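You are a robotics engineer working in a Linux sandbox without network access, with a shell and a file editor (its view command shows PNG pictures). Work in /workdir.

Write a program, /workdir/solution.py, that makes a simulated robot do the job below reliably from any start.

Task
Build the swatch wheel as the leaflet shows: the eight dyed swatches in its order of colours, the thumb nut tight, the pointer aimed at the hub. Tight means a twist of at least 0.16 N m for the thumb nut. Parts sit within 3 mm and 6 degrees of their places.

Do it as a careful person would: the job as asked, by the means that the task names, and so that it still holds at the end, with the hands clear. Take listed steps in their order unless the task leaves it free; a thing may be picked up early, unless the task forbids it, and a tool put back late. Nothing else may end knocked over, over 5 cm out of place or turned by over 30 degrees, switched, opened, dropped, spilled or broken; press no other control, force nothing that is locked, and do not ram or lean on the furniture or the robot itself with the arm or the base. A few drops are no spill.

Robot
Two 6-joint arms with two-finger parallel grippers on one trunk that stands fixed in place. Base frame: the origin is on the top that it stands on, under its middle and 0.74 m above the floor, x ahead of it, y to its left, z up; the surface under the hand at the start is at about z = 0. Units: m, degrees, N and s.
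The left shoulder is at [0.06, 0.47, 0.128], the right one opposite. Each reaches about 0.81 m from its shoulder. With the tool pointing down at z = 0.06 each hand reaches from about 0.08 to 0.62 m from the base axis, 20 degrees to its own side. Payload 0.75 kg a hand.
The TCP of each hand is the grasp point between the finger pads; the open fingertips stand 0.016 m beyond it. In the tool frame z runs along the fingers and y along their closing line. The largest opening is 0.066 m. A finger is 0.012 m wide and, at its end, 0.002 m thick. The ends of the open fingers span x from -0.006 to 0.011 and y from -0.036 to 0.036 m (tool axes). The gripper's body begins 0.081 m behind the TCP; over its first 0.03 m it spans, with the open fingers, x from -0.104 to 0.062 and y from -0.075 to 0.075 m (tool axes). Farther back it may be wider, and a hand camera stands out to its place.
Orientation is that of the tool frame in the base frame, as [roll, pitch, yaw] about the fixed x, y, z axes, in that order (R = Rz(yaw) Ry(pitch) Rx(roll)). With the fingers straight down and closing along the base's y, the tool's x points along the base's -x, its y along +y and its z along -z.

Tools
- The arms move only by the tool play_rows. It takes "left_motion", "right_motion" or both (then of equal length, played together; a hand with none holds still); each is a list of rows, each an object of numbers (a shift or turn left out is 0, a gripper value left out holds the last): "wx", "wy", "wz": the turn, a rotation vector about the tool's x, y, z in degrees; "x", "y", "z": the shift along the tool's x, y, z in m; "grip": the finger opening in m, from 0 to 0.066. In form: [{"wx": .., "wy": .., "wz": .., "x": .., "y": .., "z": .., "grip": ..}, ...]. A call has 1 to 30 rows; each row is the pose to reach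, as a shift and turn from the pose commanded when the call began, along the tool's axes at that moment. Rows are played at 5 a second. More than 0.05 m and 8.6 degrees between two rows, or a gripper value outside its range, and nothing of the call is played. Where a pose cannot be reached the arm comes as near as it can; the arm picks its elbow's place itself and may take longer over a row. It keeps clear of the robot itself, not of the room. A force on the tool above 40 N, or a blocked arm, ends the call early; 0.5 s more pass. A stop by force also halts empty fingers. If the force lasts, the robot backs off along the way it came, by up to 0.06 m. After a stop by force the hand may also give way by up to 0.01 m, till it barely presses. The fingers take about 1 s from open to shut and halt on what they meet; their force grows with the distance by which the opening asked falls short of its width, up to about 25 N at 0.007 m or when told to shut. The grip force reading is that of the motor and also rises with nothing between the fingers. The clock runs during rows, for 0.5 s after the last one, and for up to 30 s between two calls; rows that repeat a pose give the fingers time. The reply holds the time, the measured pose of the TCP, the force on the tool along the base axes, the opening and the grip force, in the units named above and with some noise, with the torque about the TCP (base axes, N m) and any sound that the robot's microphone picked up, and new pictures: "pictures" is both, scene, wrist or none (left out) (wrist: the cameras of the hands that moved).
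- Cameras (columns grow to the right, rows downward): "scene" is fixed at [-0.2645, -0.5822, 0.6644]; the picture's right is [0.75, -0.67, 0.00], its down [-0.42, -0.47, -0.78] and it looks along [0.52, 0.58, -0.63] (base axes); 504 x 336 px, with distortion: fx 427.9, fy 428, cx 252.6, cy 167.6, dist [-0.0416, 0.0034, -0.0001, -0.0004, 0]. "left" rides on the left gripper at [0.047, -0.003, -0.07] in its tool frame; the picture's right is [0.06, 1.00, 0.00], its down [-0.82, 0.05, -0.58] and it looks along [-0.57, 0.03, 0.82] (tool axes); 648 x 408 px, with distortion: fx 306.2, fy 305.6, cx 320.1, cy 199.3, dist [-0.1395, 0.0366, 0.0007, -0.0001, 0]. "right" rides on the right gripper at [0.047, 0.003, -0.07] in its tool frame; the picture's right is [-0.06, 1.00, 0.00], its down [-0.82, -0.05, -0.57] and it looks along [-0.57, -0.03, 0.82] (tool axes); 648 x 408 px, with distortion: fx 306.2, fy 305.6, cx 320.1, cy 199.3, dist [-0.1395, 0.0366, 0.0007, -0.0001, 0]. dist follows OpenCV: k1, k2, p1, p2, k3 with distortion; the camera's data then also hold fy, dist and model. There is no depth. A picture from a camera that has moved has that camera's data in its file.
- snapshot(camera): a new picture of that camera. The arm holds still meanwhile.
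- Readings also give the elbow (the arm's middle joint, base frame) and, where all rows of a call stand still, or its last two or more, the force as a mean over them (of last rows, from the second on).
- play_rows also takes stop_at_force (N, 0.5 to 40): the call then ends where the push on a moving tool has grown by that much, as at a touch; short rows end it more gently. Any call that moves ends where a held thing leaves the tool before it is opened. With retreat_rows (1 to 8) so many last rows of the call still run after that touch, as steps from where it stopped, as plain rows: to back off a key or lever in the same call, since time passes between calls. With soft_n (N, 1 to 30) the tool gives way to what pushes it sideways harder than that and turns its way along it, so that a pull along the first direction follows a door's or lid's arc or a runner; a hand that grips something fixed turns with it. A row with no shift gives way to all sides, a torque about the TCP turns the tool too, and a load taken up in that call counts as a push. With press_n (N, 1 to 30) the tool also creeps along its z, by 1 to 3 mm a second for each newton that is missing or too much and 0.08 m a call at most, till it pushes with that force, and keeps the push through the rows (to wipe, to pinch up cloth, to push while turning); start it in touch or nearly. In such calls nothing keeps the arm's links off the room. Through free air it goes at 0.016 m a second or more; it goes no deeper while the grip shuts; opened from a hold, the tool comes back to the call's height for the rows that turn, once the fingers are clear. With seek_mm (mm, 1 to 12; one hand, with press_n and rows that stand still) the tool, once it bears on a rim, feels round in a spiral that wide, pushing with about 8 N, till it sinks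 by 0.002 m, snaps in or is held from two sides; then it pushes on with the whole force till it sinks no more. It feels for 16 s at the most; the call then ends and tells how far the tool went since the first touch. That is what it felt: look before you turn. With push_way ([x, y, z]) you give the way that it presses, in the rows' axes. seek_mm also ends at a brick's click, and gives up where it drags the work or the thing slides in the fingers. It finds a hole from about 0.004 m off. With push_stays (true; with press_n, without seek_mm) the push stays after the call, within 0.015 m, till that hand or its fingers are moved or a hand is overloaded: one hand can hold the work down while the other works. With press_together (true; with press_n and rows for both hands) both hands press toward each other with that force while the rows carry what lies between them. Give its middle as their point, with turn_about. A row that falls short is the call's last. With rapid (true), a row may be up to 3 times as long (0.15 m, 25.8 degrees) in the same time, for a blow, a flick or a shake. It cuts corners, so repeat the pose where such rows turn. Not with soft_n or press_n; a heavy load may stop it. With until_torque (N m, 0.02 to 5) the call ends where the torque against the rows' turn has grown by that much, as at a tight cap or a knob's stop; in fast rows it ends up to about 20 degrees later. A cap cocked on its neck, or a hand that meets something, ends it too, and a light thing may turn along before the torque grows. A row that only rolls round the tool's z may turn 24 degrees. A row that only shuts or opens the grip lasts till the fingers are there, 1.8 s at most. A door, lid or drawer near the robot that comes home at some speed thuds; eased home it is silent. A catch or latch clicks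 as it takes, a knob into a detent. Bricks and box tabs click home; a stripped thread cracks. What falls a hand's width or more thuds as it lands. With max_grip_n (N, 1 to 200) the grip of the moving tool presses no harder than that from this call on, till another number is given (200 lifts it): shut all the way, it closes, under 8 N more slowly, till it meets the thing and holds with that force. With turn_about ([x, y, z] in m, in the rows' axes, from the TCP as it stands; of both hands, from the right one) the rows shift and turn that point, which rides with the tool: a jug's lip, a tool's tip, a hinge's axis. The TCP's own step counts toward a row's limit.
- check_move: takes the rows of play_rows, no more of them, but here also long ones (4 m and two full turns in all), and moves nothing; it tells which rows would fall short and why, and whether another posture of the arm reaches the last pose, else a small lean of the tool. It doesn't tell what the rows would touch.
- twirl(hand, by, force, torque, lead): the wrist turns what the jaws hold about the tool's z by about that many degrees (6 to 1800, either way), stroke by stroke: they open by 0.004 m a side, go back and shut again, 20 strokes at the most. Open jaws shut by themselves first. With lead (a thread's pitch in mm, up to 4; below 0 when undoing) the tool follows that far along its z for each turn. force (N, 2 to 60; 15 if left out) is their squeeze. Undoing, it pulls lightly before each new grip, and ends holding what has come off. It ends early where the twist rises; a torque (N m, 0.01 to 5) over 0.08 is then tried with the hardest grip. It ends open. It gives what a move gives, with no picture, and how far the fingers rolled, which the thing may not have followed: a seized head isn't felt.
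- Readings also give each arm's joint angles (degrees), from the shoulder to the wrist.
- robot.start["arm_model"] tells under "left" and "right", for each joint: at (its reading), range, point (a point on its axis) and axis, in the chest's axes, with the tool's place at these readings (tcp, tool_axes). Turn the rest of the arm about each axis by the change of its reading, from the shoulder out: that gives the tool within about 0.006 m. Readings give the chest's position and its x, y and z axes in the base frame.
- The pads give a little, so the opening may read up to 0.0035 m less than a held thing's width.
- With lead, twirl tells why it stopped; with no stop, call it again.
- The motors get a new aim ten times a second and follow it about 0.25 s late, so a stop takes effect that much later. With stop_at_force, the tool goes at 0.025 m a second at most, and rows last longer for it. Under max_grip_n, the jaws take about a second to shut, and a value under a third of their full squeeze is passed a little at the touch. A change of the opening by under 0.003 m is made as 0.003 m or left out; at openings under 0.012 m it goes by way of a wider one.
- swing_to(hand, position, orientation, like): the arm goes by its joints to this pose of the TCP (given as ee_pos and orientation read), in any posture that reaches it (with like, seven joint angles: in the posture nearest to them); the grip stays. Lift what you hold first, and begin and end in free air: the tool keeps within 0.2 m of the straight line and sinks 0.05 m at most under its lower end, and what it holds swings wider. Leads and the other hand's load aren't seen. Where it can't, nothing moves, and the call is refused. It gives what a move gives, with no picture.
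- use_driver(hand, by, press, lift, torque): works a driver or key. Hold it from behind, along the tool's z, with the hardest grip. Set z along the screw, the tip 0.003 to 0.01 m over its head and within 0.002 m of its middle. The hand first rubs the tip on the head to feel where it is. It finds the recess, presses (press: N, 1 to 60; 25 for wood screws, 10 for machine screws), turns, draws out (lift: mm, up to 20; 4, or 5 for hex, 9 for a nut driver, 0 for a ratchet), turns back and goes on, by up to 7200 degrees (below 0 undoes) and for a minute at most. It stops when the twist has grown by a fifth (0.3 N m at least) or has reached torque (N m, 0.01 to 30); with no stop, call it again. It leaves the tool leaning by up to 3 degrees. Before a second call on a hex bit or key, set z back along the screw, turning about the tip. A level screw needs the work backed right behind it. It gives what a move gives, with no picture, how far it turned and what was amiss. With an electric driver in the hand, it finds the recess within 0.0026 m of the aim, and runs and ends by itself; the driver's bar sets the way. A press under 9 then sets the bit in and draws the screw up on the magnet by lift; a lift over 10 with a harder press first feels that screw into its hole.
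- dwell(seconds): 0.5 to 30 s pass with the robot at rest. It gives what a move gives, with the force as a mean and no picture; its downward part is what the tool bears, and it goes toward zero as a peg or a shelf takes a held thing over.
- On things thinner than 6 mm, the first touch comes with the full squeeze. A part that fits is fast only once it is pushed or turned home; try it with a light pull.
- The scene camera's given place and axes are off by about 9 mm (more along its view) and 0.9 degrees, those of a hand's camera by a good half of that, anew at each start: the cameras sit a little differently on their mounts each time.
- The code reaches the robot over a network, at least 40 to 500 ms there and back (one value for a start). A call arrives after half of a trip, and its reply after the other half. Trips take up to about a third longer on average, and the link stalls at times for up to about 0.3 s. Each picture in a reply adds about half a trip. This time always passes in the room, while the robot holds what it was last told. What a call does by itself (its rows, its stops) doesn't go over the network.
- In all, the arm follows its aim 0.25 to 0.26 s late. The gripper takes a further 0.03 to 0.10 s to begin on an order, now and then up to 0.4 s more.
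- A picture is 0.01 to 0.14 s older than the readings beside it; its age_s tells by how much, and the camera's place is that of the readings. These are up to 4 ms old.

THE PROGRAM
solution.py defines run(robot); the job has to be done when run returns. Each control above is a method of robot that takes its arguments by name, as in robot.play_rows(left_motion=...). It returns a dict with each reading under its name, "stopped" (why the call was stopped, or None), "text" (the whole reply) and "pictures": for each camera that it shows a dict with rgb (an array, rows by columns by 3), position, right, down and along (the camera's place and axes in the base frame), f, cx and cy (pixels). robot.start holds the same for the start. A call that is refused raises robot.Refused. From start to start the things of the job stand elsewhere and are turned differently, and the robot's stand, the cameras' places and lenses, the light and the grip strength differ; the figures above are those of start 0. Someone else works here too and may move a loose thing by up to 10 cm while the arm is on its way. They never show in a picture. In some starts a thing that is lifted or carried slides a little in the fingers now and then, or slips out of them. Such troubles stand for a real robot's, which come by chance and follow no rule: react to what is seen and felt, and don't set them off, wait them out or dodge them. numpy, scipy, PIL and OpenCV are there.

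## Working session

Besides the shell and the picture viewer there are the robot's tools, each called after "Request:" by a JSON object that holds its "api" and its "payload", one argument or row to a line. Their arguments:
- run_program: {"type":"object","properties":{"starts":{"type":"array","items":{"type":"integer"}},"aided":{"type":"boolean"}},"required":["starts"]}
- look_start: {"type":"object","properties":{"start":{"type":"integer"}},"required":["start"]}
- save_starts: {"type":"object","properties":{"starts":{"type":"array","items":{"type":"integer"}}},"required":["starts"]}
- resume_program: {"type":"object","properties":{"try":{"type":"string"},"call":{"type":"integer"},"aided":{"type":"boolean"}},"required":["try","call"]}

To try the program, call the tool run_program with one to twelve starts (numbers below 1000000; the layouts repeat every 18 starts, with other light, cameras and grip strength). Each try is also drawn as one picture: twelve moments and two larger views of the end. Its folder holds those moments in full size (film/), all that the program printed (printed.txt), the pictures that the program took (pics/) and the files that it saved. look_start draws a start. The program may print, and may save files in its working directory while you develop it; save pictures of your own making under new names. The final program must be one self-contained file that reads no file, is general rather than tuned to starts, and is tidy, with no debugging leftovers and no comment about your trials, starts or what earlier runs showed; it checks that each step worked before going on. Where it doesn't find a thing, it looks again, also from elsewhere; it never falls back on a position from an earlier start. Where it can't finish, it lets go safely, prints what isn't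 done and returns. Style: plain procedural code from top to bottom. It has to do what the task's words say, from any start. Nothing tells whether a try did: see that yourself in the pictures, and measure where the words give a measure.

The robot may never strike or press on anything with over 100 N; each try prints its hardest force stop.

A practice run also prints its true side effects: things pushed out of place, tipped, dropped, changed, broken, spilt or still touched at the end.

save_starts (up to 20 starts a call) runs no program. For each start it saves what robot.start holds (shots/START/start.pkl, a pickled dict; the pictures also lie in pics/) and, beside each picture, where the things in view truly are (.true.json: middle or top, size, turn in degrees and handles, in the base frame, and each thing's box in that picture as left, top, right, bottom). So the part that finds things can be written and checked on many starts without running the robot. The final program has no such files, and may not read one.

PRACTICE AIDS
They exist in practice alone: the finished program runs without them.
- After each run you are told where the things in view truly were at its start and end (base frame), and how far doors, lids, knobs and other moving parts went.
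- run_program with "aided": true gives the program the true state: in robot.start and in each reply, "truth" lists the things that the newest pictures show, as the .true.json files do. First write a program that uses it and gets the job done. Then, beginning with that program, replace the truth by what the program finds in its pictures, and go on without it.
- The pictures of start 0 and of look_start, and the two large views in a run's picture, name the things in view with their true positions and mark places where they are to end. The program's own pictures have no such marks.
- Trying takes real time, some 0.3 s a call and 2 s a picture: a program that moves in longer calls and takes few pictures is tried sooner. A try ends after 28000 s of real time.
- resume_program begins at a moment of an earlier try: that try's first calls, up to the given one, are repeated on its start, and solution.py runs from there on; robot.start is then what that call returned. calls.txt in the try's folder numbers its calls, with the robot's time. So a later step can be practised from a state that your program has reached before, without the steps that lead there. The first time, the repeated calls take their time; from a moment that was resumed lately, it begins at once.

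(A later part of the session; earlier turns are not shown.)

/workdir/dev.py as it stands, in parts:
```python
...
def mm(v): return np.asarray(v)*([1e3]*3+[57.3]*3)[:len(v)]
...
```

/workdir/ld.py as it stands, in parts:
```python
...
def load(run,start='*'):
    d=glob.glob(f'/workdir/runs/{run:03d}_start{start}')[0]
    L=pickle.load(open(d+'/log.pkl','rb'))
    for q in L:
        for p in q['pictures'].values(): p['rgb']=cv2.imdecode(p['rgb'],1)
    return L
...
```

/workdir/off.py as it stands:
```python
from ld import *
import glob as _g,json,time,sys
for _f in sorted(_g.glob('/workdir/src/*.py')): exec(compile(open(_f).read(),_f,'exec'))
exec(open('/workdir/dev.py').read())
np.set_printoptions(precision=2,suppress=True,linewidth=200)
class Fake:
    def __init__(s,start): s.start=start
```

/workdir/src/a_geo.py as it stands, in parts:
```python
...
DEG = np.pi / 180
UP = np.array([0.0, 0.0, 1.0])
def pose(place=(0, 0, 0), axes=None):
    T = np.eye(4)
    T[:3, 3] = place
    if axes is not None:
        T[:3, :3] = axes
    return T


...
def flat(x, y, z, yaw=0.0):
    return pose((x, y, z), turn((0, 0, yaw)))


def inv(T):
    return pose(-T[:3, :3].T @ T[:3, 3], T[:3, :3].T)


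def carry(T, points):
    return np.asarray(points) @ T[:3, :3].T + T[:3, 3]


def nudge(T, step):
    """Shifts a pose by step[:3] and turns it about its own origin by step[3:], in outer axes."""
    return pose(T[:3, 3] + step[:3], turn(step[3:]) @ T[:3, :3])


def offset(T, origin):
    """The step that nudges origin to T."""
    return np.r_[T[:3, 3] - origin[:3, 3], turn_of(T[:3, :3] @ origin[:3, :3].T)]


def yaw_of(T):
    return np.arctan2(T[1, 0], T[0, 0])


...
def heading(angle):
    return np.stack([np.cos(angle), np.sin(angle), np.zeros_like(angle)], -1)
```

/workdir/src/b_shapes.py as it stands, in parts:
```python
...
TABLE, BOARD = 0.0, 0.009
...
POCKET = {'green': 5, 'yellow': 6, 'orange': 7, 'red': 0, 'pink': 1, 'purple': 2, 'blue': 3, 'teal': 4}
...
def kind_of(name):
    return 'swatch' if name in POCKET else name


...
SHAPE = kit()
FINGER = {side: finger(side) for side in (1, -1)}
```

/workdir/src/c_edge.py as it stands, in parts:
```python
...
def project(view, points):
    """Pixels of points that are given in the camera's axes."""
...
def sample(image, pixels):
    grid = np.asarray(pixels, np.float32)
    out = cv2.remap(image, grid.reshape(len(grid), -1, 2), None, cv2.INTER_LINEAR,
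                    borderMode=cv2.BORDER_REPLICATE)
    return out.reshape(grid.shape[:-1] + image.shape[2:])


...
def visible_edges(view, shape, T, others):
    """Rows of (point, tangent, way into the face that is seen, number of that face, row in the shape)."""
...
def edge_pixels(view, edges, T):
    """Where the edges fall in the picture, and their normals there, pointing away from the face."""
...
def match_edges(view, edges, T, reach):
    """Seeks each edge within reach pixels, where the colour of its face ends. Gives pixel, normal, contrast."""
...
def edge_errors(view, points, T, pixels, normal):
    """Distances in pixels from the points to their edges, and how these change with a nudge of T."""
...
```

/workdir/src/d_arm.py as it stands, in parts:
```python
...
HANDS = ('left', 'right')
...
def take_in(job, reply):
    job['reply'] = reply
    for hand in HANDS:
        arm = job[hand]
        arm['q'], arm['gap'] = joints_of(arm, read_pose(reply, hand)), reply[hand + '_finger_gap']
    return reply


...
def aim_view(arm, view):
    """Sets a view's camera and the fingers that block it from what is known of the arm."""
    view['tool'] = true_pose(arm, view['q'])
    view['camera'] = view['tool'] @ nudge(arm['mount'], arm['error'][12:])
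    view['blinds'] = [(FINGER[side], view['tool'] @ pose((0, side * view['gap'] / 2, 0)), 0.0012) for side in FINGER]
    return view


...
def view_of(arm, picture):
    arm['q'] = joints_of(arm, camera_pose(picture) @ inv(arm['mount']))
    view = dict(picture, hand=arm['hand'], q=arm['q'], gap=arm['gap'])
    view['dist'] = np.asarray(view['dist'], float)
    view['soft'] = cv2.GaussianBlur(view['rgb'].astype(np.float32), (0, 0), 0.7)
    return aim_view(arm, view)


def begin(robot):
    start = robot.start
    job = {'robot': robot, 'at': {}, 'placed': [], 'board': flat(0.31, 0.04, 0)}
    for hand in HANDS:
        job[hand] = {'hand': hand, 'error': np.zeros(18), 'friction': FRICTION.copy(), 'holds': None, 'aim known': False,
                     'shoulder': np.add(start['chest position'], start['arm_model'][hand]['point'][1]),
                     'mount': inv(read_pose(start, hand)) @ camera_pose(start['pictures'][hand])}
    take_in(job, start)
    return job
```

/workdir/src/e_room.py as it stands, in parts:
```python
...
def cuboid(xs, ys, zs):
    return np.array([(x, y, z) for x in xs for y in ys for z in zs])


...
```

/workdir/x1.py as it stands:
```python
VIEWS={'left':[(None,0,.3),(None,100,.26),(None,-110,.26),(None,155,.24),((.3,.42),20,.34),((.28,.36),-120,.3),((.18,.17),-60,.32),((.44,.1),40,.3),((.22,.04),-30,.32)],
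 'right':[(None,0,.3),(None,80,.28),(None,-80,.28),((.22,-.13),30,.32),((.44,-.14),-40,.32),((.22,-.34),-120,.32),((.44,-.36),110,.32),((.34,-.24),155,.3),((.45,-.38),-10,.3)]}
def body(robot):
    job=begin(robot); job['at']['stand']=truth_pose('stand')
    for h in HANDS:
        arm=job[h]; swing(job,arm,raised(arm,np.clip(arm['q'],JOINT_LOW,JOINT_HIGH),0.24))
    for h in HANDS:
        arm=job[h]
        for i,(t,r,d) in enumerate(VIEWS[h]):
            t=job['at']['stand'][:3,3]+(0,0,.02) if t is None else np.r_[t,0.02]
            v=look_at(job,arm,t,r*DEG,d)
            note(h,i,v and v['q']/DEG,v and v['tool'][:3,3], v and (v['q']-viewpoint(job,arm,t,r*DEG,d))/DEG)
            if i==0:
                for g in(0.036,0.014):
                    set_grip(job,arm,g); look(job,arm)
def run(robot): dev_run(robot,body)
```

View /workdir/tmp/a.png

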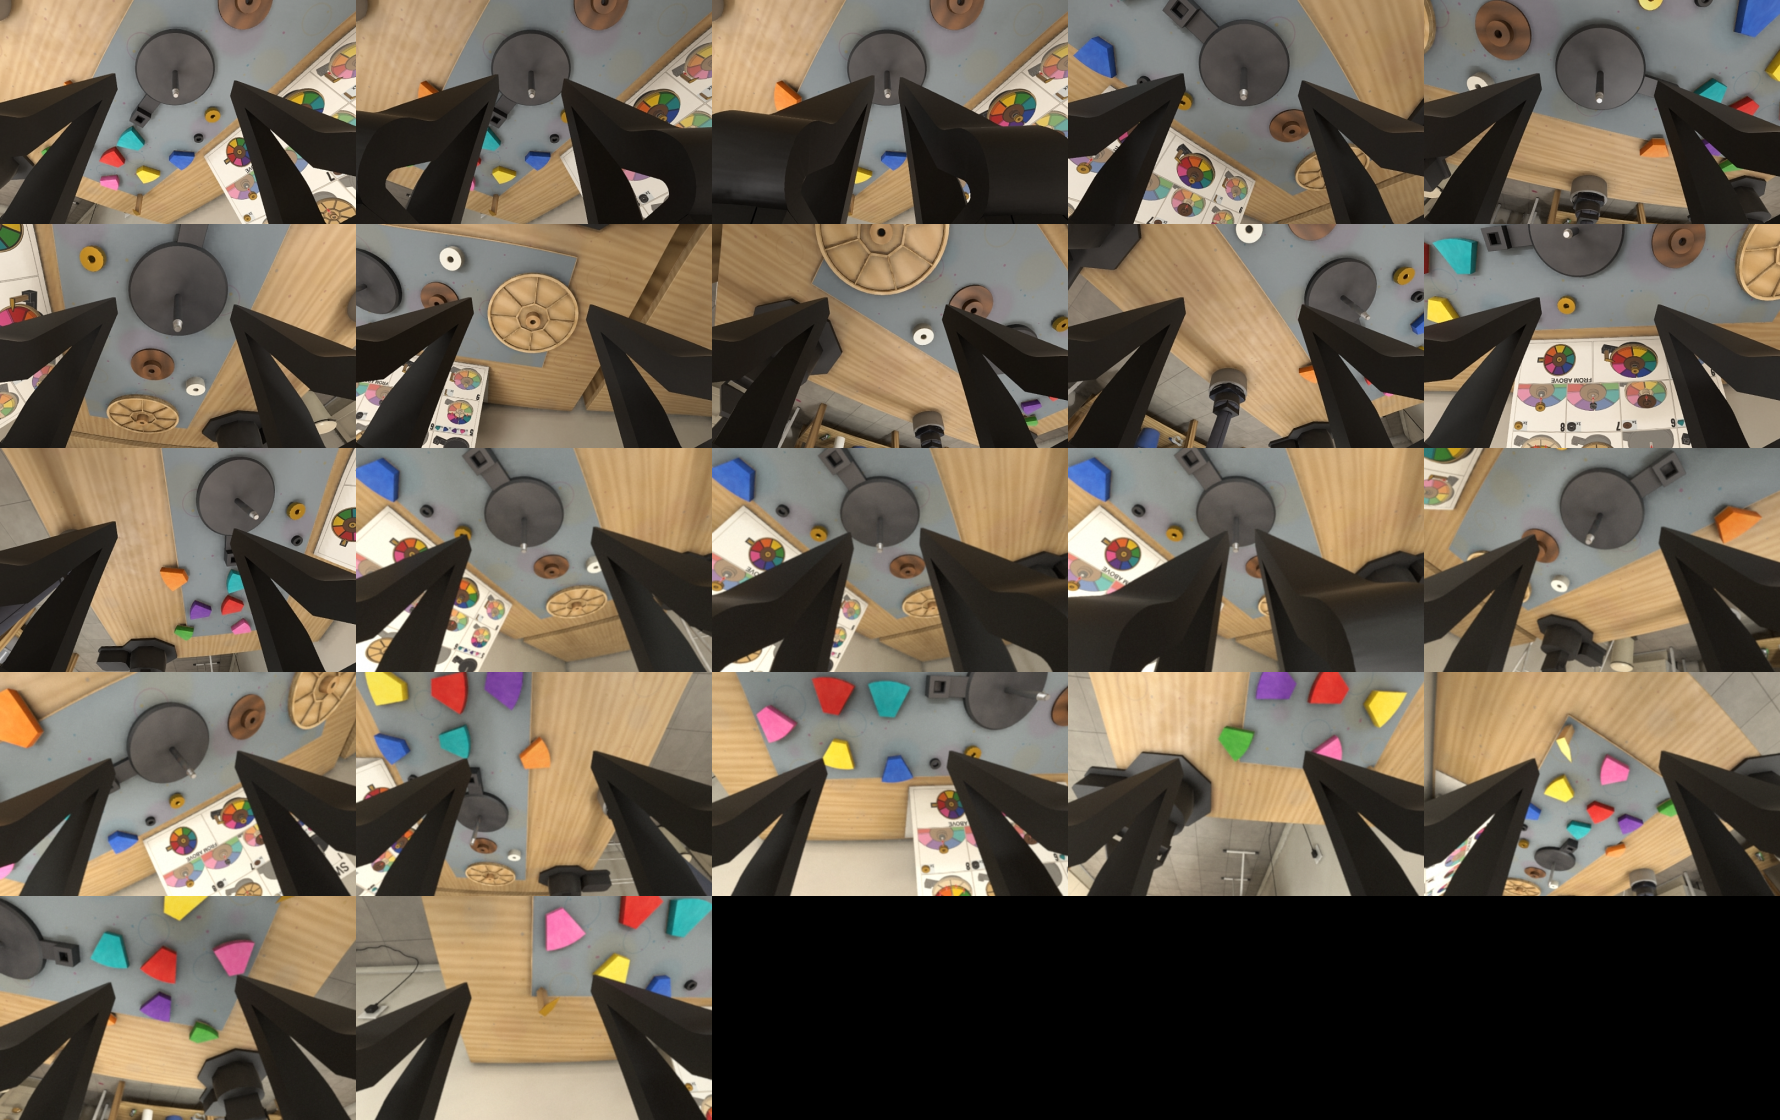

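Request:
{"api": "run_program", "payload": {
  "starts": [1,3,4,6,7,10,11,14,15,16],
  "aided": true
}}

```text
start 1: the program ran to its end; ended at 117 s after 52 calls; force stops 0; side effects: none; picture: runs/008_start1/film.png
truly, at the start (base frame, m): wheel stand middle [0.285, -0.012, 0.057], turned -90.0 degrees; bearing collar middle [0.116, -0.139, 0.01], turned -57.0 degrees; ribbed wheel middle [0.268, 0.397, 0.021], turned 28.0 degrees; red swatch middle [0.305, -0.27, 0.018], turned 0.0 degrees; orange swatch middle [0.21, -0.175, 0.018], turned -170.0 degrees; yellow swatch middle [0.4, -0.27, 0.018], turned -15.0 degrees; green swatch middle [0.191, -0.373, 0.018], turned -73.0 degrees; teal swatch middle [0.305, -0.175, 0.018], turned 175.0 degrees; blue swatch middle [0.423, -0.15, 0.018], turned 12.0 degrees; purple swatch middle [0.21, -0.27, 0.018], turned 165.0 degrees; pink swatch middle [0.319, -0.373, 0.018], turned -117.0 degrees; hub cover middle [0.421, 0.2, 0.018], turned 11.0 degrees; pointer post middle [0.445, -0.391, 0.043], turned 178.0 degrees; thumb nut middle [0.444, -0.055, 0.018], turned 77.0 degrees
truly, at the end (base frame, m): wheel stand middle [0.285, -0.012, 0.057], turned -90.0 degrees; bearing collar middle [0.116, -0.139, 0.01], turned -57.0 degrees; ribbed wheel middle [0.268, 0.397, 0.021], turned 28.0 degrees; red swatch middle [0.305, -0.27, 0.018], turned 0.0 degrees; orange swatch middle [0.21, -0.175, 0.018], turned -170.0 degrees; yellow swatch middle [0.4, -0.27, 0.018], turned -15.0 degrees; green swatch middle [0.191, -0.373, 0.018], turned -73.0 degrees; teal swatch middle [0.305, -0.175, 0.018], turned 175.0 degrees; blue swatch middle [0.423, -0.15, 0.018], turned 12.0 degrees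; purple swatch middle [0.21, -0.27, 0.018], turned 165.0 degrees; pink swatch middle [0.319, -0.373, 0.018], turned -117.0 degrees; hub cover middle [0.421, 0.2, 0.018], turned 11.0 degrees; hub spacer middle [0.418, 0.041, 0.014], turned -123.0 degrees; pointer post middle [0.445, -0.391, 0.043], turned 178.0 degrees; thumb nut middle [0.444, -0.055, 0.018], turned 77.0 degrees

start 3: the program ran to its end; ended at 114 s after 52 calls; force stops 0; side effects: none; picture: runs/008_start3/film.png
truly, at the start (base frame, m): wheel stand middle [0.335, 0.038, 0.057], turned -90.0 degrees; bearing collar middle [0.205, 0.107, 0.016], turned 77.0 degrees; ribbed wheel middle [0.333, 0.411, 0.021], turned 115.0 degrees; red swatch middle [0.355, -0.22, 0.018], turned 0.0 degrees; orange swatch middle [0.217, -0.094, 0.018], turned 16.0 degrees; yellow swatch middle [0.514, -0.234, 0.018], turned -75.0 degrees; green swatch middle [0.26, -0.315, 0.018], turned 10.0 degrees; teal swatch middle [0.355, -0.125, 0.018], turned 175.0 degrees; blue swatch middle [0.479, -0.086, 0.018], turned -52.0 degrees; purple swatch middle [0.224, -0.21, 0.018], turned 82.0 degrees; pink swatch middle [0.365, -0.334, 0.018], turned 146.0 degrees; hub cover middle [0.46, 0.21, 0.018], turned -90.0 degrees; hub spacer middle [0.44, 0.105, 0.014], turned 36.0 degrees; pointer post middle [0.511, -0.407, 0.007], turned -169.0 degrees; thumb nut middle [0.465, 0.036, 0.018], turned -114.0 degrees; swatch board middle [0.365, 0.06, 0.005], turned -90.0 degrees
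truly, at the end (base frame, m): wheel stand middle [0.335, 0.038, 0.057], turned -90.0 degrees; bearing collar middle [0.205, 0.107, 0.016], turned 77.0 degrees; ribbed wheel middle [0.333, 0.411, 0.021], turned 115.0 degrees; red swatch middle [0.355, -0.22, 0.018], turned 0.0 degrees; orange swatch middle [0.217, -0.094, 0.018], turned 16.0 degrees; yellow swatch middle [0.514, -0.234, 0.018], turned -75.0 degrees; green swatch middle [0.26, -0.315, 0.018], turned 10.0 degrees; teal swatch middle [0.355, -0.125, 0.018], turned 175.0 degrees; blue swatch middle [0.479, -0.086, 0.018], turned -52.0 degrees; purple swatch middle [0.224, -0.21, 0.018], turned 82.0 degrees; pink swatch middle [0.365, -0.334, 0.018], turned 146.0 degrees; hub cover middle [0.46, 0.21, 0.018], turned -90.0 degrees; hub spacer middle [0.44, 0.105, 0.014], turned 36.0 degrees; pointer post middle [0.511, -0.407, 0.007], turned -169.0 degrees; thumb nut middle [0.465, 0.036, 0.018], turned -114.0 degrees

start 4: the program ran to its end; ended at 114 s after 52 calls; force stops 0; side effects: none; picture: runs/008_start4/film.png
truly, at the start (base frame, m): wheel stand middle [0.335, 0.038, 0.057], turned -90.0 degrees; bearing collar middle [0.208, 0.102, 0.017], turned -103.0 degrees; ribbed wheel middle [0.343, 0.448, 0.021], turned 28.0 degrees; red swatch middle [0.355, -0.22, 0.018], turned 0.0 degrees; orange swatch middle [0.246, -0.119, 0.018], turned 23.0 degrees; yellow swatch middle [0.45, -0.22, 0.018], turned -15.0 degrees; green swatch middle [0.199, -0.348, 0.015], turned -78.0 degrees; teal swatch middle [0.338, -0.11, 0.018], turned 89.0 degrees; blue swatch middle [0.472, -0.093, 0.018], turned 145.0 degrees; purple swatch middle [0.225, -0.218, 0.018], turned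 120.0 degrees; pink swatch middle [0.388, -0.376, 0.016], turned 160.0 degrees; hub cover middle [0.46, 0.21, 0.018], turned -90.0 degrees; hub spacer middle [0.474, 0.119, 0.014], turned 6.0 degrees; pointer post middle [0.415, -0.295, 0.043], turned 115.0 degrees; thumb nut middle [0.456, 0.033, 0.018], turned 94.0 degrees; swatch board middle [0.365, 0.06, 0.005], turned -90.0 degrees
truly, at the end (base frame, m): wheel stand middle [0.335, 0.038, 0.057], turned -90.0 degrees; bearing collar middle [0.208, 0.102, 0.017], turned -103.0 degrees; ribbed wheel middle [0.343, 0.448, 0.021], turned 28.0 degrees; red swatch middle [0.355, -0.22, 0.018], turned 0.0 degrees; orange swatch middle [0.246, -0.119, 0.018], turned 23.0 degrees; yellow swatch middle [0.45, -0.22, 0.018], turned -15.0 degrees; green swatch middle [0.199, -0.348, 0.015], turned -78.0 degrees; teal swatch middle [0.338, -0.11, 0.018], turned 89.0 degrees; blue swatch middle [0.472, -0.093, 0.018], turned 145.0 degrees; purple swatch middle [0.225, -0.218, 0.018], turned 120.0 degrees; pink swatch middle [0.388, -0.376, 0.016], turned 160.0 degrees; hub spacer middle [0.474, 0.119, 0.014], turned 6.0 degrees; pointer post middle [0.415, -0.295, 0.043], turned 115.0 degrees; thumb nut middle [0.456, 0.033, 0.018], turned 94.0 degrees

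start 6: the program ran to its end; ended at 115 s after 52 calls; force stops 0; side effects: none; picture: runs/008_start6/film.png
truly, at the start (base frame, m): wheel stand middle [0.276, 0.091, 0.057], turned 88.0 degrees; bearing collar middle [0.138, 0.08, 0.01], turned -100.0 degrees; ribbed wheel middle [0.291, 0.377, 0.021], turned 129.0 degrees; red swatch middle [0.291, -0.32, 0.018], turned -7.0 degrees; orange swatch middle [0.176, -0.167, 0.018], turned 123.0 degrees; yellow swatch middle [0.434, -0.297, 0.018], turned 66.0 degrees; green swatch middle [0.197, -0.404, 0.018], turned 95.0 degrees; teal swatch middle [0.305, -0.175, 0.018], turned 175.0 degrees; blue swatch middle [0.415, -0.163, 0.018], turned -127.0 degrees; purple swatch middle [0.176, -0.273, 0.018], turned 14.0 degrees; pink swatch middle [0.316, -0.416, 0.018], turned 120.0 degrees; hub cover middle [0.41, 0.16, 0.018], turned -90.0 degrees; hub spacer middle [0.406, -0.092, 0.014], turned -126.0 degrees; pointer post middle [0.371, -0.449, 0.007], turned -27.0 degrees; thumb nut middle [0.41, -0.009, 0.018], turned 51.0 degrees; swatch board middle [0.315, 0.01, 0.005], turned -90.0 degrees
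truly, at the end (base frame, m): wheel stand middle [0.276, 0.091, 0.057], turned 88.0 degrees; bearing collar middle [0.138, 0.08, 0.01], turned -100.0 degrees; ribbed wheel middle [0.291, 0.377, 0.021], turned 129.0 degrees; red swatch middle [0.291, -0.32, 0.018], turned -7.0 degrees; orange swatch middle [0.176, -0.167, 0.018], turned 123.0 degrees; yellow swatch middle [0.434, -0.297, 0.018], turned 66.0 degrees; green swatch middle [0.197, -0.404, 0.018], turned 95.0 degrees; teal swatch middle [0.305, -0.175, 0.018], turned 175.0 degrees; blue swatch middle [0.415, -0.163, 0.018], turned -127.0 degrees; purple swatch middle [0.176, -0.273, 0.018], turned 14.0 degrees; pink swatch middle [0.316, -0.416, 0.018], turned 120.0 degrees; hub cover middle [0.41, 0.16, 0.018], turned -90.0 degrees; hub spacer middle [0.406, -0.092, 0.014], turned -126.0 degrees; pointer post middle [0.371, -0.449, 0.007], turned -27.0 degrees; thumb nut middle [0.41, -0.009, 0.018], turned 51.0 degrees

start 7: the program ran to its end; ended at 126 s after 52 calls; force stops 0; side effects: none; picture: runs/008_start7/film.png
truly, at the start (base frame, m): wheel stand middle [0.328, 0.047, 0.057], turned -91.0 degrees; bearing collar middle [0.231, 0.191, 0.019], turned -58.0 degrees; ribbed wheel middle [0.379, 0.446, 0.021], turned -131.0 degrees; red swatch middle [0.344, -0.211, 0.018], turned -1.0 degrees; orange swatch middle [0.25, -0.115, 0.018], turned -171.0 degrees; yellow swatch middle [0.437, -0.238, 0.018], turned -105.0 degrees; green swatch middle [0.265, -0.31, 0.018], turned 25.0 degrees; teal swatch middle [0.345, -0.116, 0.018], turned 174.0 degrees; blue swatch middle [0.44, -0.118, 0.018], turned -6.0 degrees; purple swatch middle [0.248, -0.21, 0.018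], turned 164.0 degrees; pink swatch middle [0.37, -0.37, 0.016], turned 58.0 degrees; hub cover middle [0.456, 0.217, 0.018], turned -91.0 degrees; hub spacer middle [0.501, -0.049, 0.014], turned -131.0 degrees; pointer post middle [0.537, -0.304, 0.007], turned 81.0 degrees; thumb nut middle [0.429, 0.002, 0.018], turned 175.0 degrees; swatch board middle [0.358, 0.068, 0.005], turned -91.0 degrees
truly, at the end (base frame, m): wheel stand middle [0.328, 0.047, 0.057], turned -91.0 degrees; bearing collar middle [0.231, 0.191, 0.019], turned -58.0 degrees; ribbed wheel middle [0.379, 0.446, 0.021], turned -131.0 degrees; red swatch middle [0.344, -0.211, 0.018], turned -1.0 degrees; orange swatch middle [0.25, -0.115, 0.018], turned -171.0 degrees; yellow swatch middle [0.437, -0.238, 0.018], turned -105.0 degrees; green swatch middle [0.265, -0.31, 0.018], turned 25.0 degrees; teal swatch middle [0.345, -0.116, 0.018], turned 174.0 degrees; blue swatch middle [0.44, -0.118, 0.018], turned -6.0 degrees; purple swatch middle [0.248, -0.21, 0.018], turned 164.0 degrees; pink swatch middle [0.37, -0.37, 0.016], turned 58.0 degrees; hub cover middle [0.456, 0.217, 0.018], turned -91.0 degrees; hub spacer middle [0.501, -0.049, 0.014], turned -131.0 degrees; pointer post middle [0.537, -0.304, 0.007], turned 81.0 degrees; thumb nut middle [0.429, 0.002, 0.018], turned 175.0 degrees

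start 10: the program ran to its end; ended at 124 s after 52 calls; force stops 0; side effects: none; picture: runs/008_start10/film.png
truly, at the start (base frame, m): wheel stand middle [0.285, -0.012, 0.057], turned -90.0 degrees; bearing collar middle [0.152, -0.037, 0.015], turned 136.0 degrees; ribbed wheel middle [0.272, 0.361, 0.021], turned -66.0 degrees; red swatch middle [0.318, -0.28, 0.018], turned 171.0 degrees; orange swatch middle [0.184, -0.183, 0.018], turned -22.0 degrees; yellow swatch middle [0.4, -0.27, 0.018], turned -15.0 degrees; green swatch middle [0.226, -0.317, 0.018], turned 38.0 degrees; teal swatch middle [0.305, -0.175, 0.018], turned 175.0 degrees; blue swatch middle [0.4, -0.175, 0.018], turned -5.0 degrees; purple swatch middle [0.125, -0.315, 0.009], turned 81.0 degrees; pink swatch middle [0.327, -0.399, 0.018], turned 74.0 degrees; hub cover middle [0.41, 0.16, 0.018], turned -90.0 degrees; hub spacer middle [0.41, 0.084, 0.014], turned -35.0 degrees; pointer post middle [0.501, -0.387, 0.007], turned -55.0 degrees; thumb nut middle [0.451, -0.08, 0.018], turned 157.0 degrees
truly, at the end (base frame, m): wheel stand middle [0.285, -0.012, 0.057], turned -90.0 degrees; bearing collar middle [0.152, -0.037, 0.015], turned 136.0 degrees; ribbed wheel middle [0.272, 0.361, 0.021], turned -66.0 degrees; red swatch middle [0.318, -0.28, 0.018], turned 171.0 degrees; orange swatch middle [0.184, -0.183, 0.018], turned -22.0 degrees; yellow swatch middle [0.4, -0.27, 0.018], turned -15.0 degrees; green swatch middle [0.226, -0.317, 0.018], turned 38.0 degrees; teal swatch middle [0.305, -0.175, 0.018], turned 175.0 degrees; blue swatch middle [0.4, -0.175, 0.018], turned -5.0 degrees; purple swatch middle [0.125, -0.315, 0.009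], turned 81.0 degrees; pink swatch middle [0.327, -0.399, 0.018], turned 74.0 degrees; hub cover middle [0.41, 0.16, 0.018], turned -90.0 degrees; hub spacer middle [0.41, 0.084, 0.014], turned -35.0 degrees; pointer post middle [0.501, -0.387, 0.007], turned -55.0 degrees; thumb nut middle [0.451, -0.08, 0.018], turned 157.0 degrees; swatch leaflet middle [0.594, -0.013, 0.133], turned -89.0 degrees

start 11: the program ran to its end; ended at 118 s after 52 calls; force stops 0; side effects: none; picture: runs/008_start11/film.png
truly, at the start (base frame, m): wheel stand middle [0.335, 0.038, 0.057], turned -90.0 degrees; bearing collar middle [0.208, 0.034, 0.017], turned -111.0 degrees; ribbed wheel middle [0.332, 0.384, 0.021], turned -81.0 degrees; red swatch middle [0.355, -0.22, 0.018], turned 0.0 degrees; orange swatch middle [0.216, -0.106, 0.018], turned 89.0 degrees; yellow swatch middle [0.487, -0.18, 0.018], turned 9.0 degrees; green swatch middle [0.22, -0.333, 0.018], turned 37.0 degrees; teal swatch middle [0.376, -0.119, 0.018], turned -110.0 degrees; blue swatch middle [0.48, -0.071, 0.018], turned 122.0 degrees; purple swatch middle [0.213, -0.183, 0.018], turned -175.0 degrees; pink swatch middle [0.362, -0.362, 0.018], turned 155.0 degrees; hub cover middle [0.46, 0.21, 0.018], turned -90.0 degrees; hub spacer middle [0.367, 0.195, 0.014], turned -153.0 degrees; pointer post middle [0.538, -0.312, 0.034], turned -174.0 degrees; thumb nut middle [0.48, 0.01, 0.018], turned -90.0 degrees; swatch board middle [0.365, 0.06, 0.005], turned -90.0 degrees
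truly, at the end (base frame, m): wheel stand middle [0.335, 0.038, 0.057], turned -90.0 degrees; bearing collar middle [0.208, 0.034, 0.017], turned -111.0 degrees; ribbed wheel middle [0.332, 0.384, 0.021], turned -81.0 degrees; red swatch middle [0.355, -0.22, 0.018], turned 0.0 degrees; orange swatch middle [0.216, -0.106, 0.018], turned 89.0 degrees; yellow swatch middle [0.487, -0.18, 0.018], turned 9.0 degrees; green swatch middle [0.22, -0.333, 0.018], turned 37.0 degrees; teal swatch middle [0.376, -0.119, 0.018], turned -110.0 degrees; blue swatch middle [0.48, -0.071, 0.018], turned 122.0 degrees; purple swatch middle [0.213, -0.183, 0.018], turned -175.0 degrees; pink swatch middle [0.362, -0.362, 0.018], turned 155.0 degrees; hub cover middle [0.46, 0.21, 0.018], turned -90.0 degrees; hub spacer middle [0.367, 0.195, 0.014], turned -153.0 degrees; pointer post middle [0.538, -0.312, 0.034], turned -174.0 degrees; thumb nut middle [0.48, 0.01, 0.018], turned -90.0 degrees

start 14: the program ran to its end; ended at 133 s after 52 calls; force stops 0; side effects: none; picture: runs/008_start14/film.png
truly, at the start (base frame, m): wheel stand middle [0.335, 0.038, 0.057], turned -90.0 degrees; bearing collar middle [0.207, 0.096, 0.016], turned -163.0 degrees; ribbed wheel middle [0.345, 0.36, 0.021], turned -90.0 degrees; red swatch middle [0.355, -0.22, 0.018], turned 0.0 degrees; orange swatch middle [0.102, -0.051, 0.009], turned -22.0 degrees; yellow swatch middle [0.467, -0.255, 0.018], turned -16.0 degrees; green swatch middle [0.227, -0.301, 0.018], turned 7.0 degrees; teal swatch middle [0.355, -0.125, 0.018], turned 175.0 degrees; blue swatch middle [0.45, -0.125, 0.018], turned -5.0 degrees; purple swatch middle [0.214, -0.213, 0.018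], turned -171.0 degrees; pink swatch middle [0.36, -0.36, 0.018], turned -33.0 degrees; hub spacer middle [0.491, 0.063, 0.014], turned 108.0 degrees; pointer post middle [0.447, -0.326, 0.043], turned -6.0 degrees; thumb nut middle [0.489, -0.034, 0.018], turned -4.0 degrees; swatch board middle [0.365, 0.06, 0.005], turned -90.0 degrees; swatch leaflet middle [0.63, 0.083, 0.133], turned -91.0 degrees
truly, at the end (base frame, m): wheel stand middle [0.335, 0.038, 0.057], turned -90.0 degrees; bearing collar middle [0.207, 0.096, 0.016], turned -163.0 degrees; ribbed wheel middle [0.345, 0.36, 0.021], turned -90.0 degrees; red swatch middle [0.355, -0.22, 0.018], turned 0.0 degrees; orange swatch middle [0.102, -0.051, 0.009], turned -22.0 degrees; yellow swatch middle [0.467, -0.255, 0.018], turned -16.0 degrees; green swatch middle [0.227, -0.301, 0.018], turned 7.0 degrees; teal swatch middle [0.355, -0.125, 0.018], turned 175.0 degrees; blue swatch middle [0.45, -0.125, 0.018], turned -5.0 degrees; purple swatch middle [0.214, -0.213, 0.018], turned -171.0 degrees; pink swatch middle [0.36, -0.36, 0.018], turned -33.0 degrees; hub cover middle [0.46, 0.21, 0.018], turned -90.0 degrees; hub spacer middle [0.491, 0.063, 0.014], turned 108.0 degrees; pointer post middle [0.447, -0.326, 0.043], turned -6.0 degrees; thumb nut middle [0.489, -0.034, 0.018], turned -4.0 degrees

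start 15: the program ran to its end; ended at 133 s after 52 calls; force stops 0; side effects: none; picture: runs/008_start15/film.png
truly, at the start (base frame, m): wheel stand middle [0.335, -0.012, 0.057], turned -90.0 degrees; ribbed wheel middle [0.312, 0.399, 0.021], turned 90.0 degrees; red swatch middle [0.355, -0.27, 0.018], turned 0.0 degrees; orange swatch middle [0.199, -0.093, 0.015], turned -81.0 degrees; yellow swatch middle [0.45, -0.27, 0.018], turned -15.0 degrees; green swatch middle [0.225, -0.359, 0.018], turned 110.0 degrees; teal swatch middle [0.355, -0.175, 0.018], turned 175.0 degrees; blue swatch middle [0.45, -0.175, 0.018], turned -5.0 degrees; purple swatch middle [0.26, -0.27, 0.018], turned 165.0 degrees; pink swatch middle [0.355, -0.365, 0.018], turned 5.0 degrees; hub cover middle [0.46, 0.16, 0.018], turned -90.0 degrees; hub spacer middle [0.452, 0.058, 0.014], turned 117.0 degrees; pointer post middle [0.454, -0.468, 0.022], turned -118.0 degrees; thumb nut middle [0.442, -0.018, 0.018], turned 110.0 degrees; swatch board middle [0.365, 0.01, 0.005], turned -90.0 degrees
truly, at the end (base frame, m): wheel stand middle [0.335, -0.012, 0.057], turned -90.0 degrees; ribbed wheel middle [0.312, 0.399, 0.021], turned 90.0 degrees; red swatch middle [0.355, -0.27, 0.018], turned 0.0 degrees; orange swatch middle [0.199, -0.093, 0.015], turned -81.0 degrees; yellow swatch middle [0.45, -0.27, 0.018], turned -15.0 degrees; green swatch middle [0.225, -0.359, 0.018], turned 110.0 degrees; teal swatch middle [0.355, -0.175, 0.018], turned 175.0 degrees; blue swatch middle [0.45, -0.175, 0.018], turned -5.0 degrees; purple swatch middle [0.26, -0.27, 0.018], turned 165.0 degrees; pink swatch middle [0.355, -0.365, 0.018], turned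 5.0 degrees; hub cover middle [0.46, 0.16, 0.018], turned -90.0 degrees; hub spacer middle [0.452, 0.058, 0.014], turned 117.0 degrees; pointer post middle [0.454, -0.468, 0.022], turned -118.0 degrees; thumb nut middle [0.442, -0.018, 0.018], turned 110.0 degrees

start 16: the program ran to its end; ended at 111 s after 52 calls; force stops 0; side effects: none; picture: runs/008_start16/film.png
truly, at the start (base frame, m): wheel stand middle [0.335, 0.038, 0.057], turned -90.0 degrees; bearing collar middle [0.128, 0.218, 0.01], turned 36.0 degrees; ribbed wheel middle [0.345, 0.36, 0.021], turned -90.0 degrees; red swatch middle [0.355, -0.22, 0.018], turned 0.0 degrees; orange swatch middle [0.203, -0.086, 0.015], turned -11.0 degrees; yellow swatch middle [0.485, -0.267, 0.018], turned -44.0 degrees; green swatch middle [0.226, -0.333, 0.018], turned -6.0 degrees; teal swatch middle [0.369, -0.128, 0.018], turned 106.0 degrees; blue swatch middle [0.45, -0.125, 0.018], turned -5.0 degrees; purple swatch middle [0.26, -0.22, 0.018], turned 165.0 degrees; pink swatch middle [0.38, -0.31, 0.018], turned 14.0 degrees; hub cover middle [0.46, 0.21, 0.018], turned -90.0 degrees; hub spacer middle [0.446, 0.0, 0.014], turned -74.0 degrees; pointer post middle [0.41, -0.397, 0.022], turned -22.0 degrees; thumb nut middle [0.502, -0.049, 0.018], turned 131.0 degrees; swatch board middle [0.365, 0.06, 0.005], turned -90.0 degrees
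truly, at the end (base frame, m): wheel stand middle [0.335, 0.038, 0.057], turned -90.0 degrees; bearing collar middle [0.128, 0.218, 0.01], turned 36.0 degrees; ribbed wheel middle [0.345, 0.36, 0.021], turned -90.0 degrees; red swatch middle [0.355, -0.22, 0.018], turned 0.0 degrees; orange swatch middle [0.203, -0.086, 0.015], turned -11.0 degrees; yellow swatch middle [0.485, -0.267, 0.018], turned -44.0 degrees; green swatch middle [0.226, -0.333, 0.018], turned -6.0 degrees; teal swatch middle [0.369, -0.128, 0.018], turned 106.0 degrees; blue swatch middle [0.45, -0.125, 0.018], turned -5.0 degrees; purple swatch middle [0.26, -0.22, 0.018], turned 165.0 degrees; pink swatch middle [0.38, -0.31, 0.018], turned 14.0 degrees; hub cover middle [0.46, 0.21, 0.018], turned -90.0 degrees; hub spacer middle [0.446, 0.0, 0.014], turned -74.0 degrees; pointer post middle [0.41, -0.397, 0.022], turned -22.0 degrees; thumb nut middle [0.502, -0.049, 0.018], turned 131.0 degrees
```

```bash
cd /workdir; tail -qn1 runs/008*/notes.txt; grep -E "TEXT|REFUSED|Error|None" runs/008*/notes.txt | cut -c1-250 | head
```

```text
[52 117s] real 85.02 cpu 1.01
[52 123s] real 104.54 cpu 1.03
[52 118s] real 105.21 cpu 1.05
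[52 132s] real 92.37 cpu 0.99
[52 132s] real 112.08 cpu 1.05
[52 111s] real 101.30 cpu 1.02
[52 113s] real 72.06 cpu 1.00
[52 114s] real 82.53 cpu 0.98
[52 114s] real 73.74 cpu 1.01
[52 125s] real 88.27 cpu 1.02
```

```bash
cd /workdir
cat > src/f_cal.py <<'E'
# ---------------------------------------------------------------- calibration

# How far off the joints' readings, the arm's foot and the camera's seat on the hand may be.
ARM_DOUBT = np.r_[np.array([0.4, 0.4, 0.4, 1.5, 1.5, 1.5]) * DEG, [0.003] * 3, [0.35 * DEG] * 3,
                  [0.005] * 3, [0.3 * DEG] * 3]
SIGHTING_DOUBT = np.array([0.0002] * 3 + [0.15 * DEG] * 3)


def find_mount(arm, views):
    """Finds how the camera sits on the hand from where the dark fingers stand in its pictures."""
    views = [dict(view, camera=arm['mount'], blinds=[]) for view in views]
    fingers = [(view, FINGER[side], pose((0, side * view['gap'] / 2, 0))) for view in views for side in FINGER]
    shifts = cuboid(*[np.arange(-13.5, 14, 1.5) * 0.001] * 3)
    score = 0
    for view, shape, T in fingers:
        edges = visible_edges(view, shape, T, [])[::2]
        normal, light = edge_pixels(view, edges, T)[1], view['soft'].max(2)
        at = project(view, carry(inv(arm['mount']), carry(T, edges[:, :3]) - shifts[:, None]))
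        score += np.clip(sample(light, at + 4 * normal) - sample(light, at - 4 * normal), -40, 40).sum(1)
    step = np.r_[shifts[score.argmax()], 0, 0, 0]
    for reach in (10, 8, 6, 4, 3, 2, 2):
        weight = np.diag(ARM_DOUBT[12:] ** -2)
        pull = weight @ step
        for view, shape, T in fingers:
            view['camera'] = nudge(arm['mount'], step)
            edges = visible_edges(view, shape, T, [])
            pixels, normal, contrast = match_edges(view, edges, T, reach)
            error, slope = edge_errors(view, edges[:, :3], T, pixels, normal)
            slope = -slope @ lever(view['camera'], T)
            weighed = slope.T * np.minimum(contrast / 25, 1) / (1 + (4 * error / reach) ** 2)
            weight, pull = weight + weighed @ slope, pull + weighed @ error
        step = step - np.linalg.solve(weight, pull)
    arm['error'][12:], arm['mount found'] = step, (step, weight)


def lever(origin, T):
    """Turns a nudge of origin into the nudge of a pose T that rides with it."""
    A = np.eye(6)
    A[:3, 3:] = np.cross(np.eye(3), T[:3, 3] - origin[:3, 3]).T
    return A


def record(view, name, found):
    """Keeps a fitted part with its view, in the camera's axes."""
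    B = np.kron(np.eye(2), view['camera'][:3, :3])
    spread = np.linalg.inv(B.T @ found['weight'] @ B + np.eye(6)) * 2 + np.diag(SIGHTING_DOUBT ** 2)
    view['seen'][name] = (inv(view['camera']) @ found['pose'], np.linalg.inv(spread))


def adjust(job, views):
    """Solves for the errors of both arms and the poses of the parts that agree best with all sightings."""
    names = sorted({name for view in views for name in view['seen']})
    arms = {hand: 18 * i + np.arange(18) for i, hand in enumerate(HANDS)}
    parts = {name: 36 + 6 * i + np.arange(6) for i, name in enumerate(names)}
    for loose in (1e4, 300, 30, 10, 10):
        terms = []
        for hand in HANDS:
            error, (mount, weight) = job[hand]['error'], job[hand]['mount found']
            terms.append((arms[hand][:12], np.eye(12), np.diag(ARM_DOUBT[:12] ** -2), error[:12]))
            terms.append((arms[hand][12:], np.eye(6), weight, error[12:] - mount))
        for name in names:
            T = job['at'][name]
            error = np.r_[T[2, 3] - BOARD, np.cross(UP, T[:3, 2])[:2]]
            weight = np.diag(np.array([0.0002, 0.1 * DEG, 0.1 * DEG]) ** -2) * (name == 'stand' or name in job['level'])
            terms.append((parts[name], np.eye(6)[2:5], weight, error))
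            terms.append((parts[name], np.eye(6), np.eye(6), np.zeros(6)))
        for view in views:
            arm = job[view['hand']]
            camera = aim_view(arm, view)['camera']
            moved = [aim_view(dict(arm, error=arm['error'] + step), dict(view))['camera'] for step in np.eye(18) * 1e-5]
            slope = np.array([offset(other, camera) for other in moved]).T / 1e-5
            B = np.kron(np.eye(2), camera[:3, :3])
            for name, (local, weight) in view['seen'].items():
                T, weight = camera @ local, B @ weight @ B.T
                spin = yaw_of(inv(T) @ job['at'][name])
                error = offset(T @ flat(0, 0, 0, spin * (abs(spin) > 15 * DEG)), job['at'][name])
                terms.append((np.r_[arms[view['hand']], parts[name]], np.c_[lever(camera, T) @ slope, -np.eye(6)],
                              weight / (1 + error @ weight @ error / (6 * loose)), error))
        H, g = np.zeros((36 + 6 * len(names),) * 2), np.zeros(36 + 6 * len(names))
        for where, slope, weight, error in terms:
            H[np.ix_(where, where)] += slope.T @ weight @ slope
            g[where] += slope.T @ weight @ error
        step = -np.linalg.solve(H, g)
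        for hand in HANDS:
            job[hand]['error'] += step[arms[hand]]
        for name in names:
            job['at'][name] = nudge(job['at'][name], step[parts[name]])
    for view in views:
        aim_view(job[view['hand']], view)


E
python3 - <<'E'
s=open('src/d_arm.py').read()
s=s.replace("q=arm['q'], gap=arm['gap'])","q=arm['q'], gap=arm['gap'], seen={})").replace("'placed': [], ","'placed': [], 'level': set(), ")
open('src/d_arm.py','w').write(s)
E
cat >> off.py <<'E'
SURV=[(7,0)]+[(8,s) for s in(1,3,4,6,7,10,11,14,15,16)]
def short(n): return n.replace(' swatch','').replace('wheel stand','stand').replace('pointer post','pointer').split()[-1]
def replay(run,s,job=None,upto=None):
    L=load(run,s); job=job or begin(Fake(L[0])); V=[]; T={}
    for i,q in enumerate(L[:upto]):
        for t in q.get('truth') or []: T[short(t['name'])]=t
        if 'left_ee_pos' in q: take_in(job,q)
        if q['call'][0]=='snapshot':
            h=q['call'][1]['camera']; V.append(view_of(job[h],q['pictures'][h])); V[-1]['call']=i; V[-1]['truth']={short(t['name']):t for t in q.get('truth') or []}
    return job,V,T
def tpose(T,name):
    t=T[name]; a=t['yaw']*DEG; c=np.array(t['centre'])+heading(a)*{'stand':-0.032,'pointer':0.0145}.get(name,0)
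    return flat(c[0],c[1],c[2]-t['size'][2]/2,a)
def draw(v,W,sc=1,shapes=None):
    im=cv2.resize(v['rgb'],None,fx=sc,fy=sc,interpolation=cv2.INTER_CUBIC)
    for n,T in W.items():
        e=visible_edges(v,SHAPE[kind_of(n)],T,[(SHAPE[kind_of(m)],b) for m,b in W.items() if m!=n])
        if len(e):
            for p in edge_pixels(v,e,T)[0]:
                x,y=int(round((p[0]+.5)*sc-.5)),int(round((p[1]+.5)*sc-.5)); im[y:y+1+(sc>2),x:x+1+(sc>2)]=(0,255,0) if n not in POCKET else (255,255,255)
    return im
E
cat > t1.py <<'E'
exec(open('off.py').read())
for run,s in SURV:
    job,V,T=replay(run,s)
    for h in HANDS:
        W=[v for v in V if v['hand']==h]; t=time.time()
        find_mount(job[h],W[:3]); a=job[h]['error'][12:].copy(); sd=np.sqrt(np.diag(np.linalg.inv(job[h]['mount found'][1])))
        find_mount(job[h],W); b=job[h]['error'][12:].copy()
        print(s,h,mm(b),mm(a-b),mm(sd) if s==0 else '',[v['gap'] for v in W[:4]] if s==0 else '')
E
python3 t1.py
```

```text
0 left [-1.46  0.88  0.22 -0.    0.37 -0.19] [ 0.09  0.06 -0.05  0.03 -0.05  0.01] [0.16 0.25 0.16 0.13 0.13 0.09] [0.066, 0.036, 0.014, 0.0657]
0 right [-1.31  1.18  7.04 -0.29  0.07  0.12] [ 0.05 -0.06  0.01 -0.04 -0.04 -0.01] [0.15 0.22 0.15 0.12 0.13 0.09] [0.066, 0.036, 0.014, 0.066]
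1 left [ 3.47  6.41 -0.7   0.02 -0.85  0.12] [-0.2   0.06 -0.18  0.03  0.19  0.  ]  
1 right [ 7.13  4.75 -2.35 -0.23  0.11  0.11] [ 0.   -0.15 -0.02 -0.07 -0.01 -0.04]  
3 left [-0.65 -1.54 -1.1  -0.91 -0.29  0.08] [-0.03  0.33 -0.01  0.19  0.04  0.08]  
3 right [ 5.73 -7.5  -5.48 -0.05  0.04  0.13] [ 0.03 -0.12  0.02 -0.06 -0.02 -0.02]  
4 left [-1.61 -0.75 -0.08 -0.44  0.44  0.28] [ 0.15  0.18 -0.06  0.1  -0.07  0.03]  
4 right [ 6.06  1.29 -2.75 -0.34 -0.19  0.09] [-0.05 -0.02  0.08 -0.    0.01  0.02]  
6 left [ 5.23 -6.22 -7.95 -0.14 -0.29  0.14] [ 0.05  0.12 -0.35  0.08  0.06  0.02]  
6 right [ 3.77  3.58  2.86  0.31 -0.1  -0.13] [-0.04 -0.16 -0.08 -0.11  0.05 -0.02]  
7 left [ 9.91 -1.58  0.95  0.15  0.39 -0.11] [ 0.1   0.19  0.09  0.09 -0.08  0.05]  
7 right [ 4.69  2.05 -5.64 -0.19 -0.2   0.3 ] [-0.15 -0.14  0.22 -0.06  0.03 -0.03]  
10 left [ 0.53  1.72 -5.51  0.21  0.1  -0.1 ] [ 0.14  0.01 -0.08  0.02 -0.07 -0.02]  
10 right [ 4.87  2.89 -4.39  0.05  0.17  0.25] [ 0.06 -0.23 -0.06 -0.11 -0.03 -0.06]  
11 left [-2.41 -3.6  -5.18 -0.13  0.04 -0.07] [-0.01  0.14  0.11  0.08 -0.02  0.01]  
11 right [-7.55 -0.29  4.18  0.37 -0.1   0.2 ] [-0.14 -0.17  0.33 -0.1   0.01 -0.03]  
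14 left [ 2.51  1.63 -6.51 -0.46 -0.08  0.02] [-0.    0.26 -0.03  0.13  0.01  0.05]  
14 right [-2.54  3.83  5.28  0.1  -0.38  0.23] [-0.03 -0.1  -0.13 -0.07  0.06 -0.02]  
15 left [ 2.72 -2.75 -0.05 -0.18  0.09 -0.85] [ 0.11  0.34 -0.11  0.15 -0.03  0.12]  
15 right [-3.78 -4.53  6.49 -0.02 -0.19  0.34] [ 0.01 -0.14 -0.1  -0.08  0.03 -0.03]  
16 left [-2.77 -1.13  2.29 -0.15  0.08 -0.17] [ 0.1   0.16 -0.12  0.09 -0.03  0.04]  
16 right [-1.7   1.52 -9.46  0.32  0.02 -0.21] [ 0.04 -0.1  -0.02 -0.07 -0.02 -0.  ]  
```

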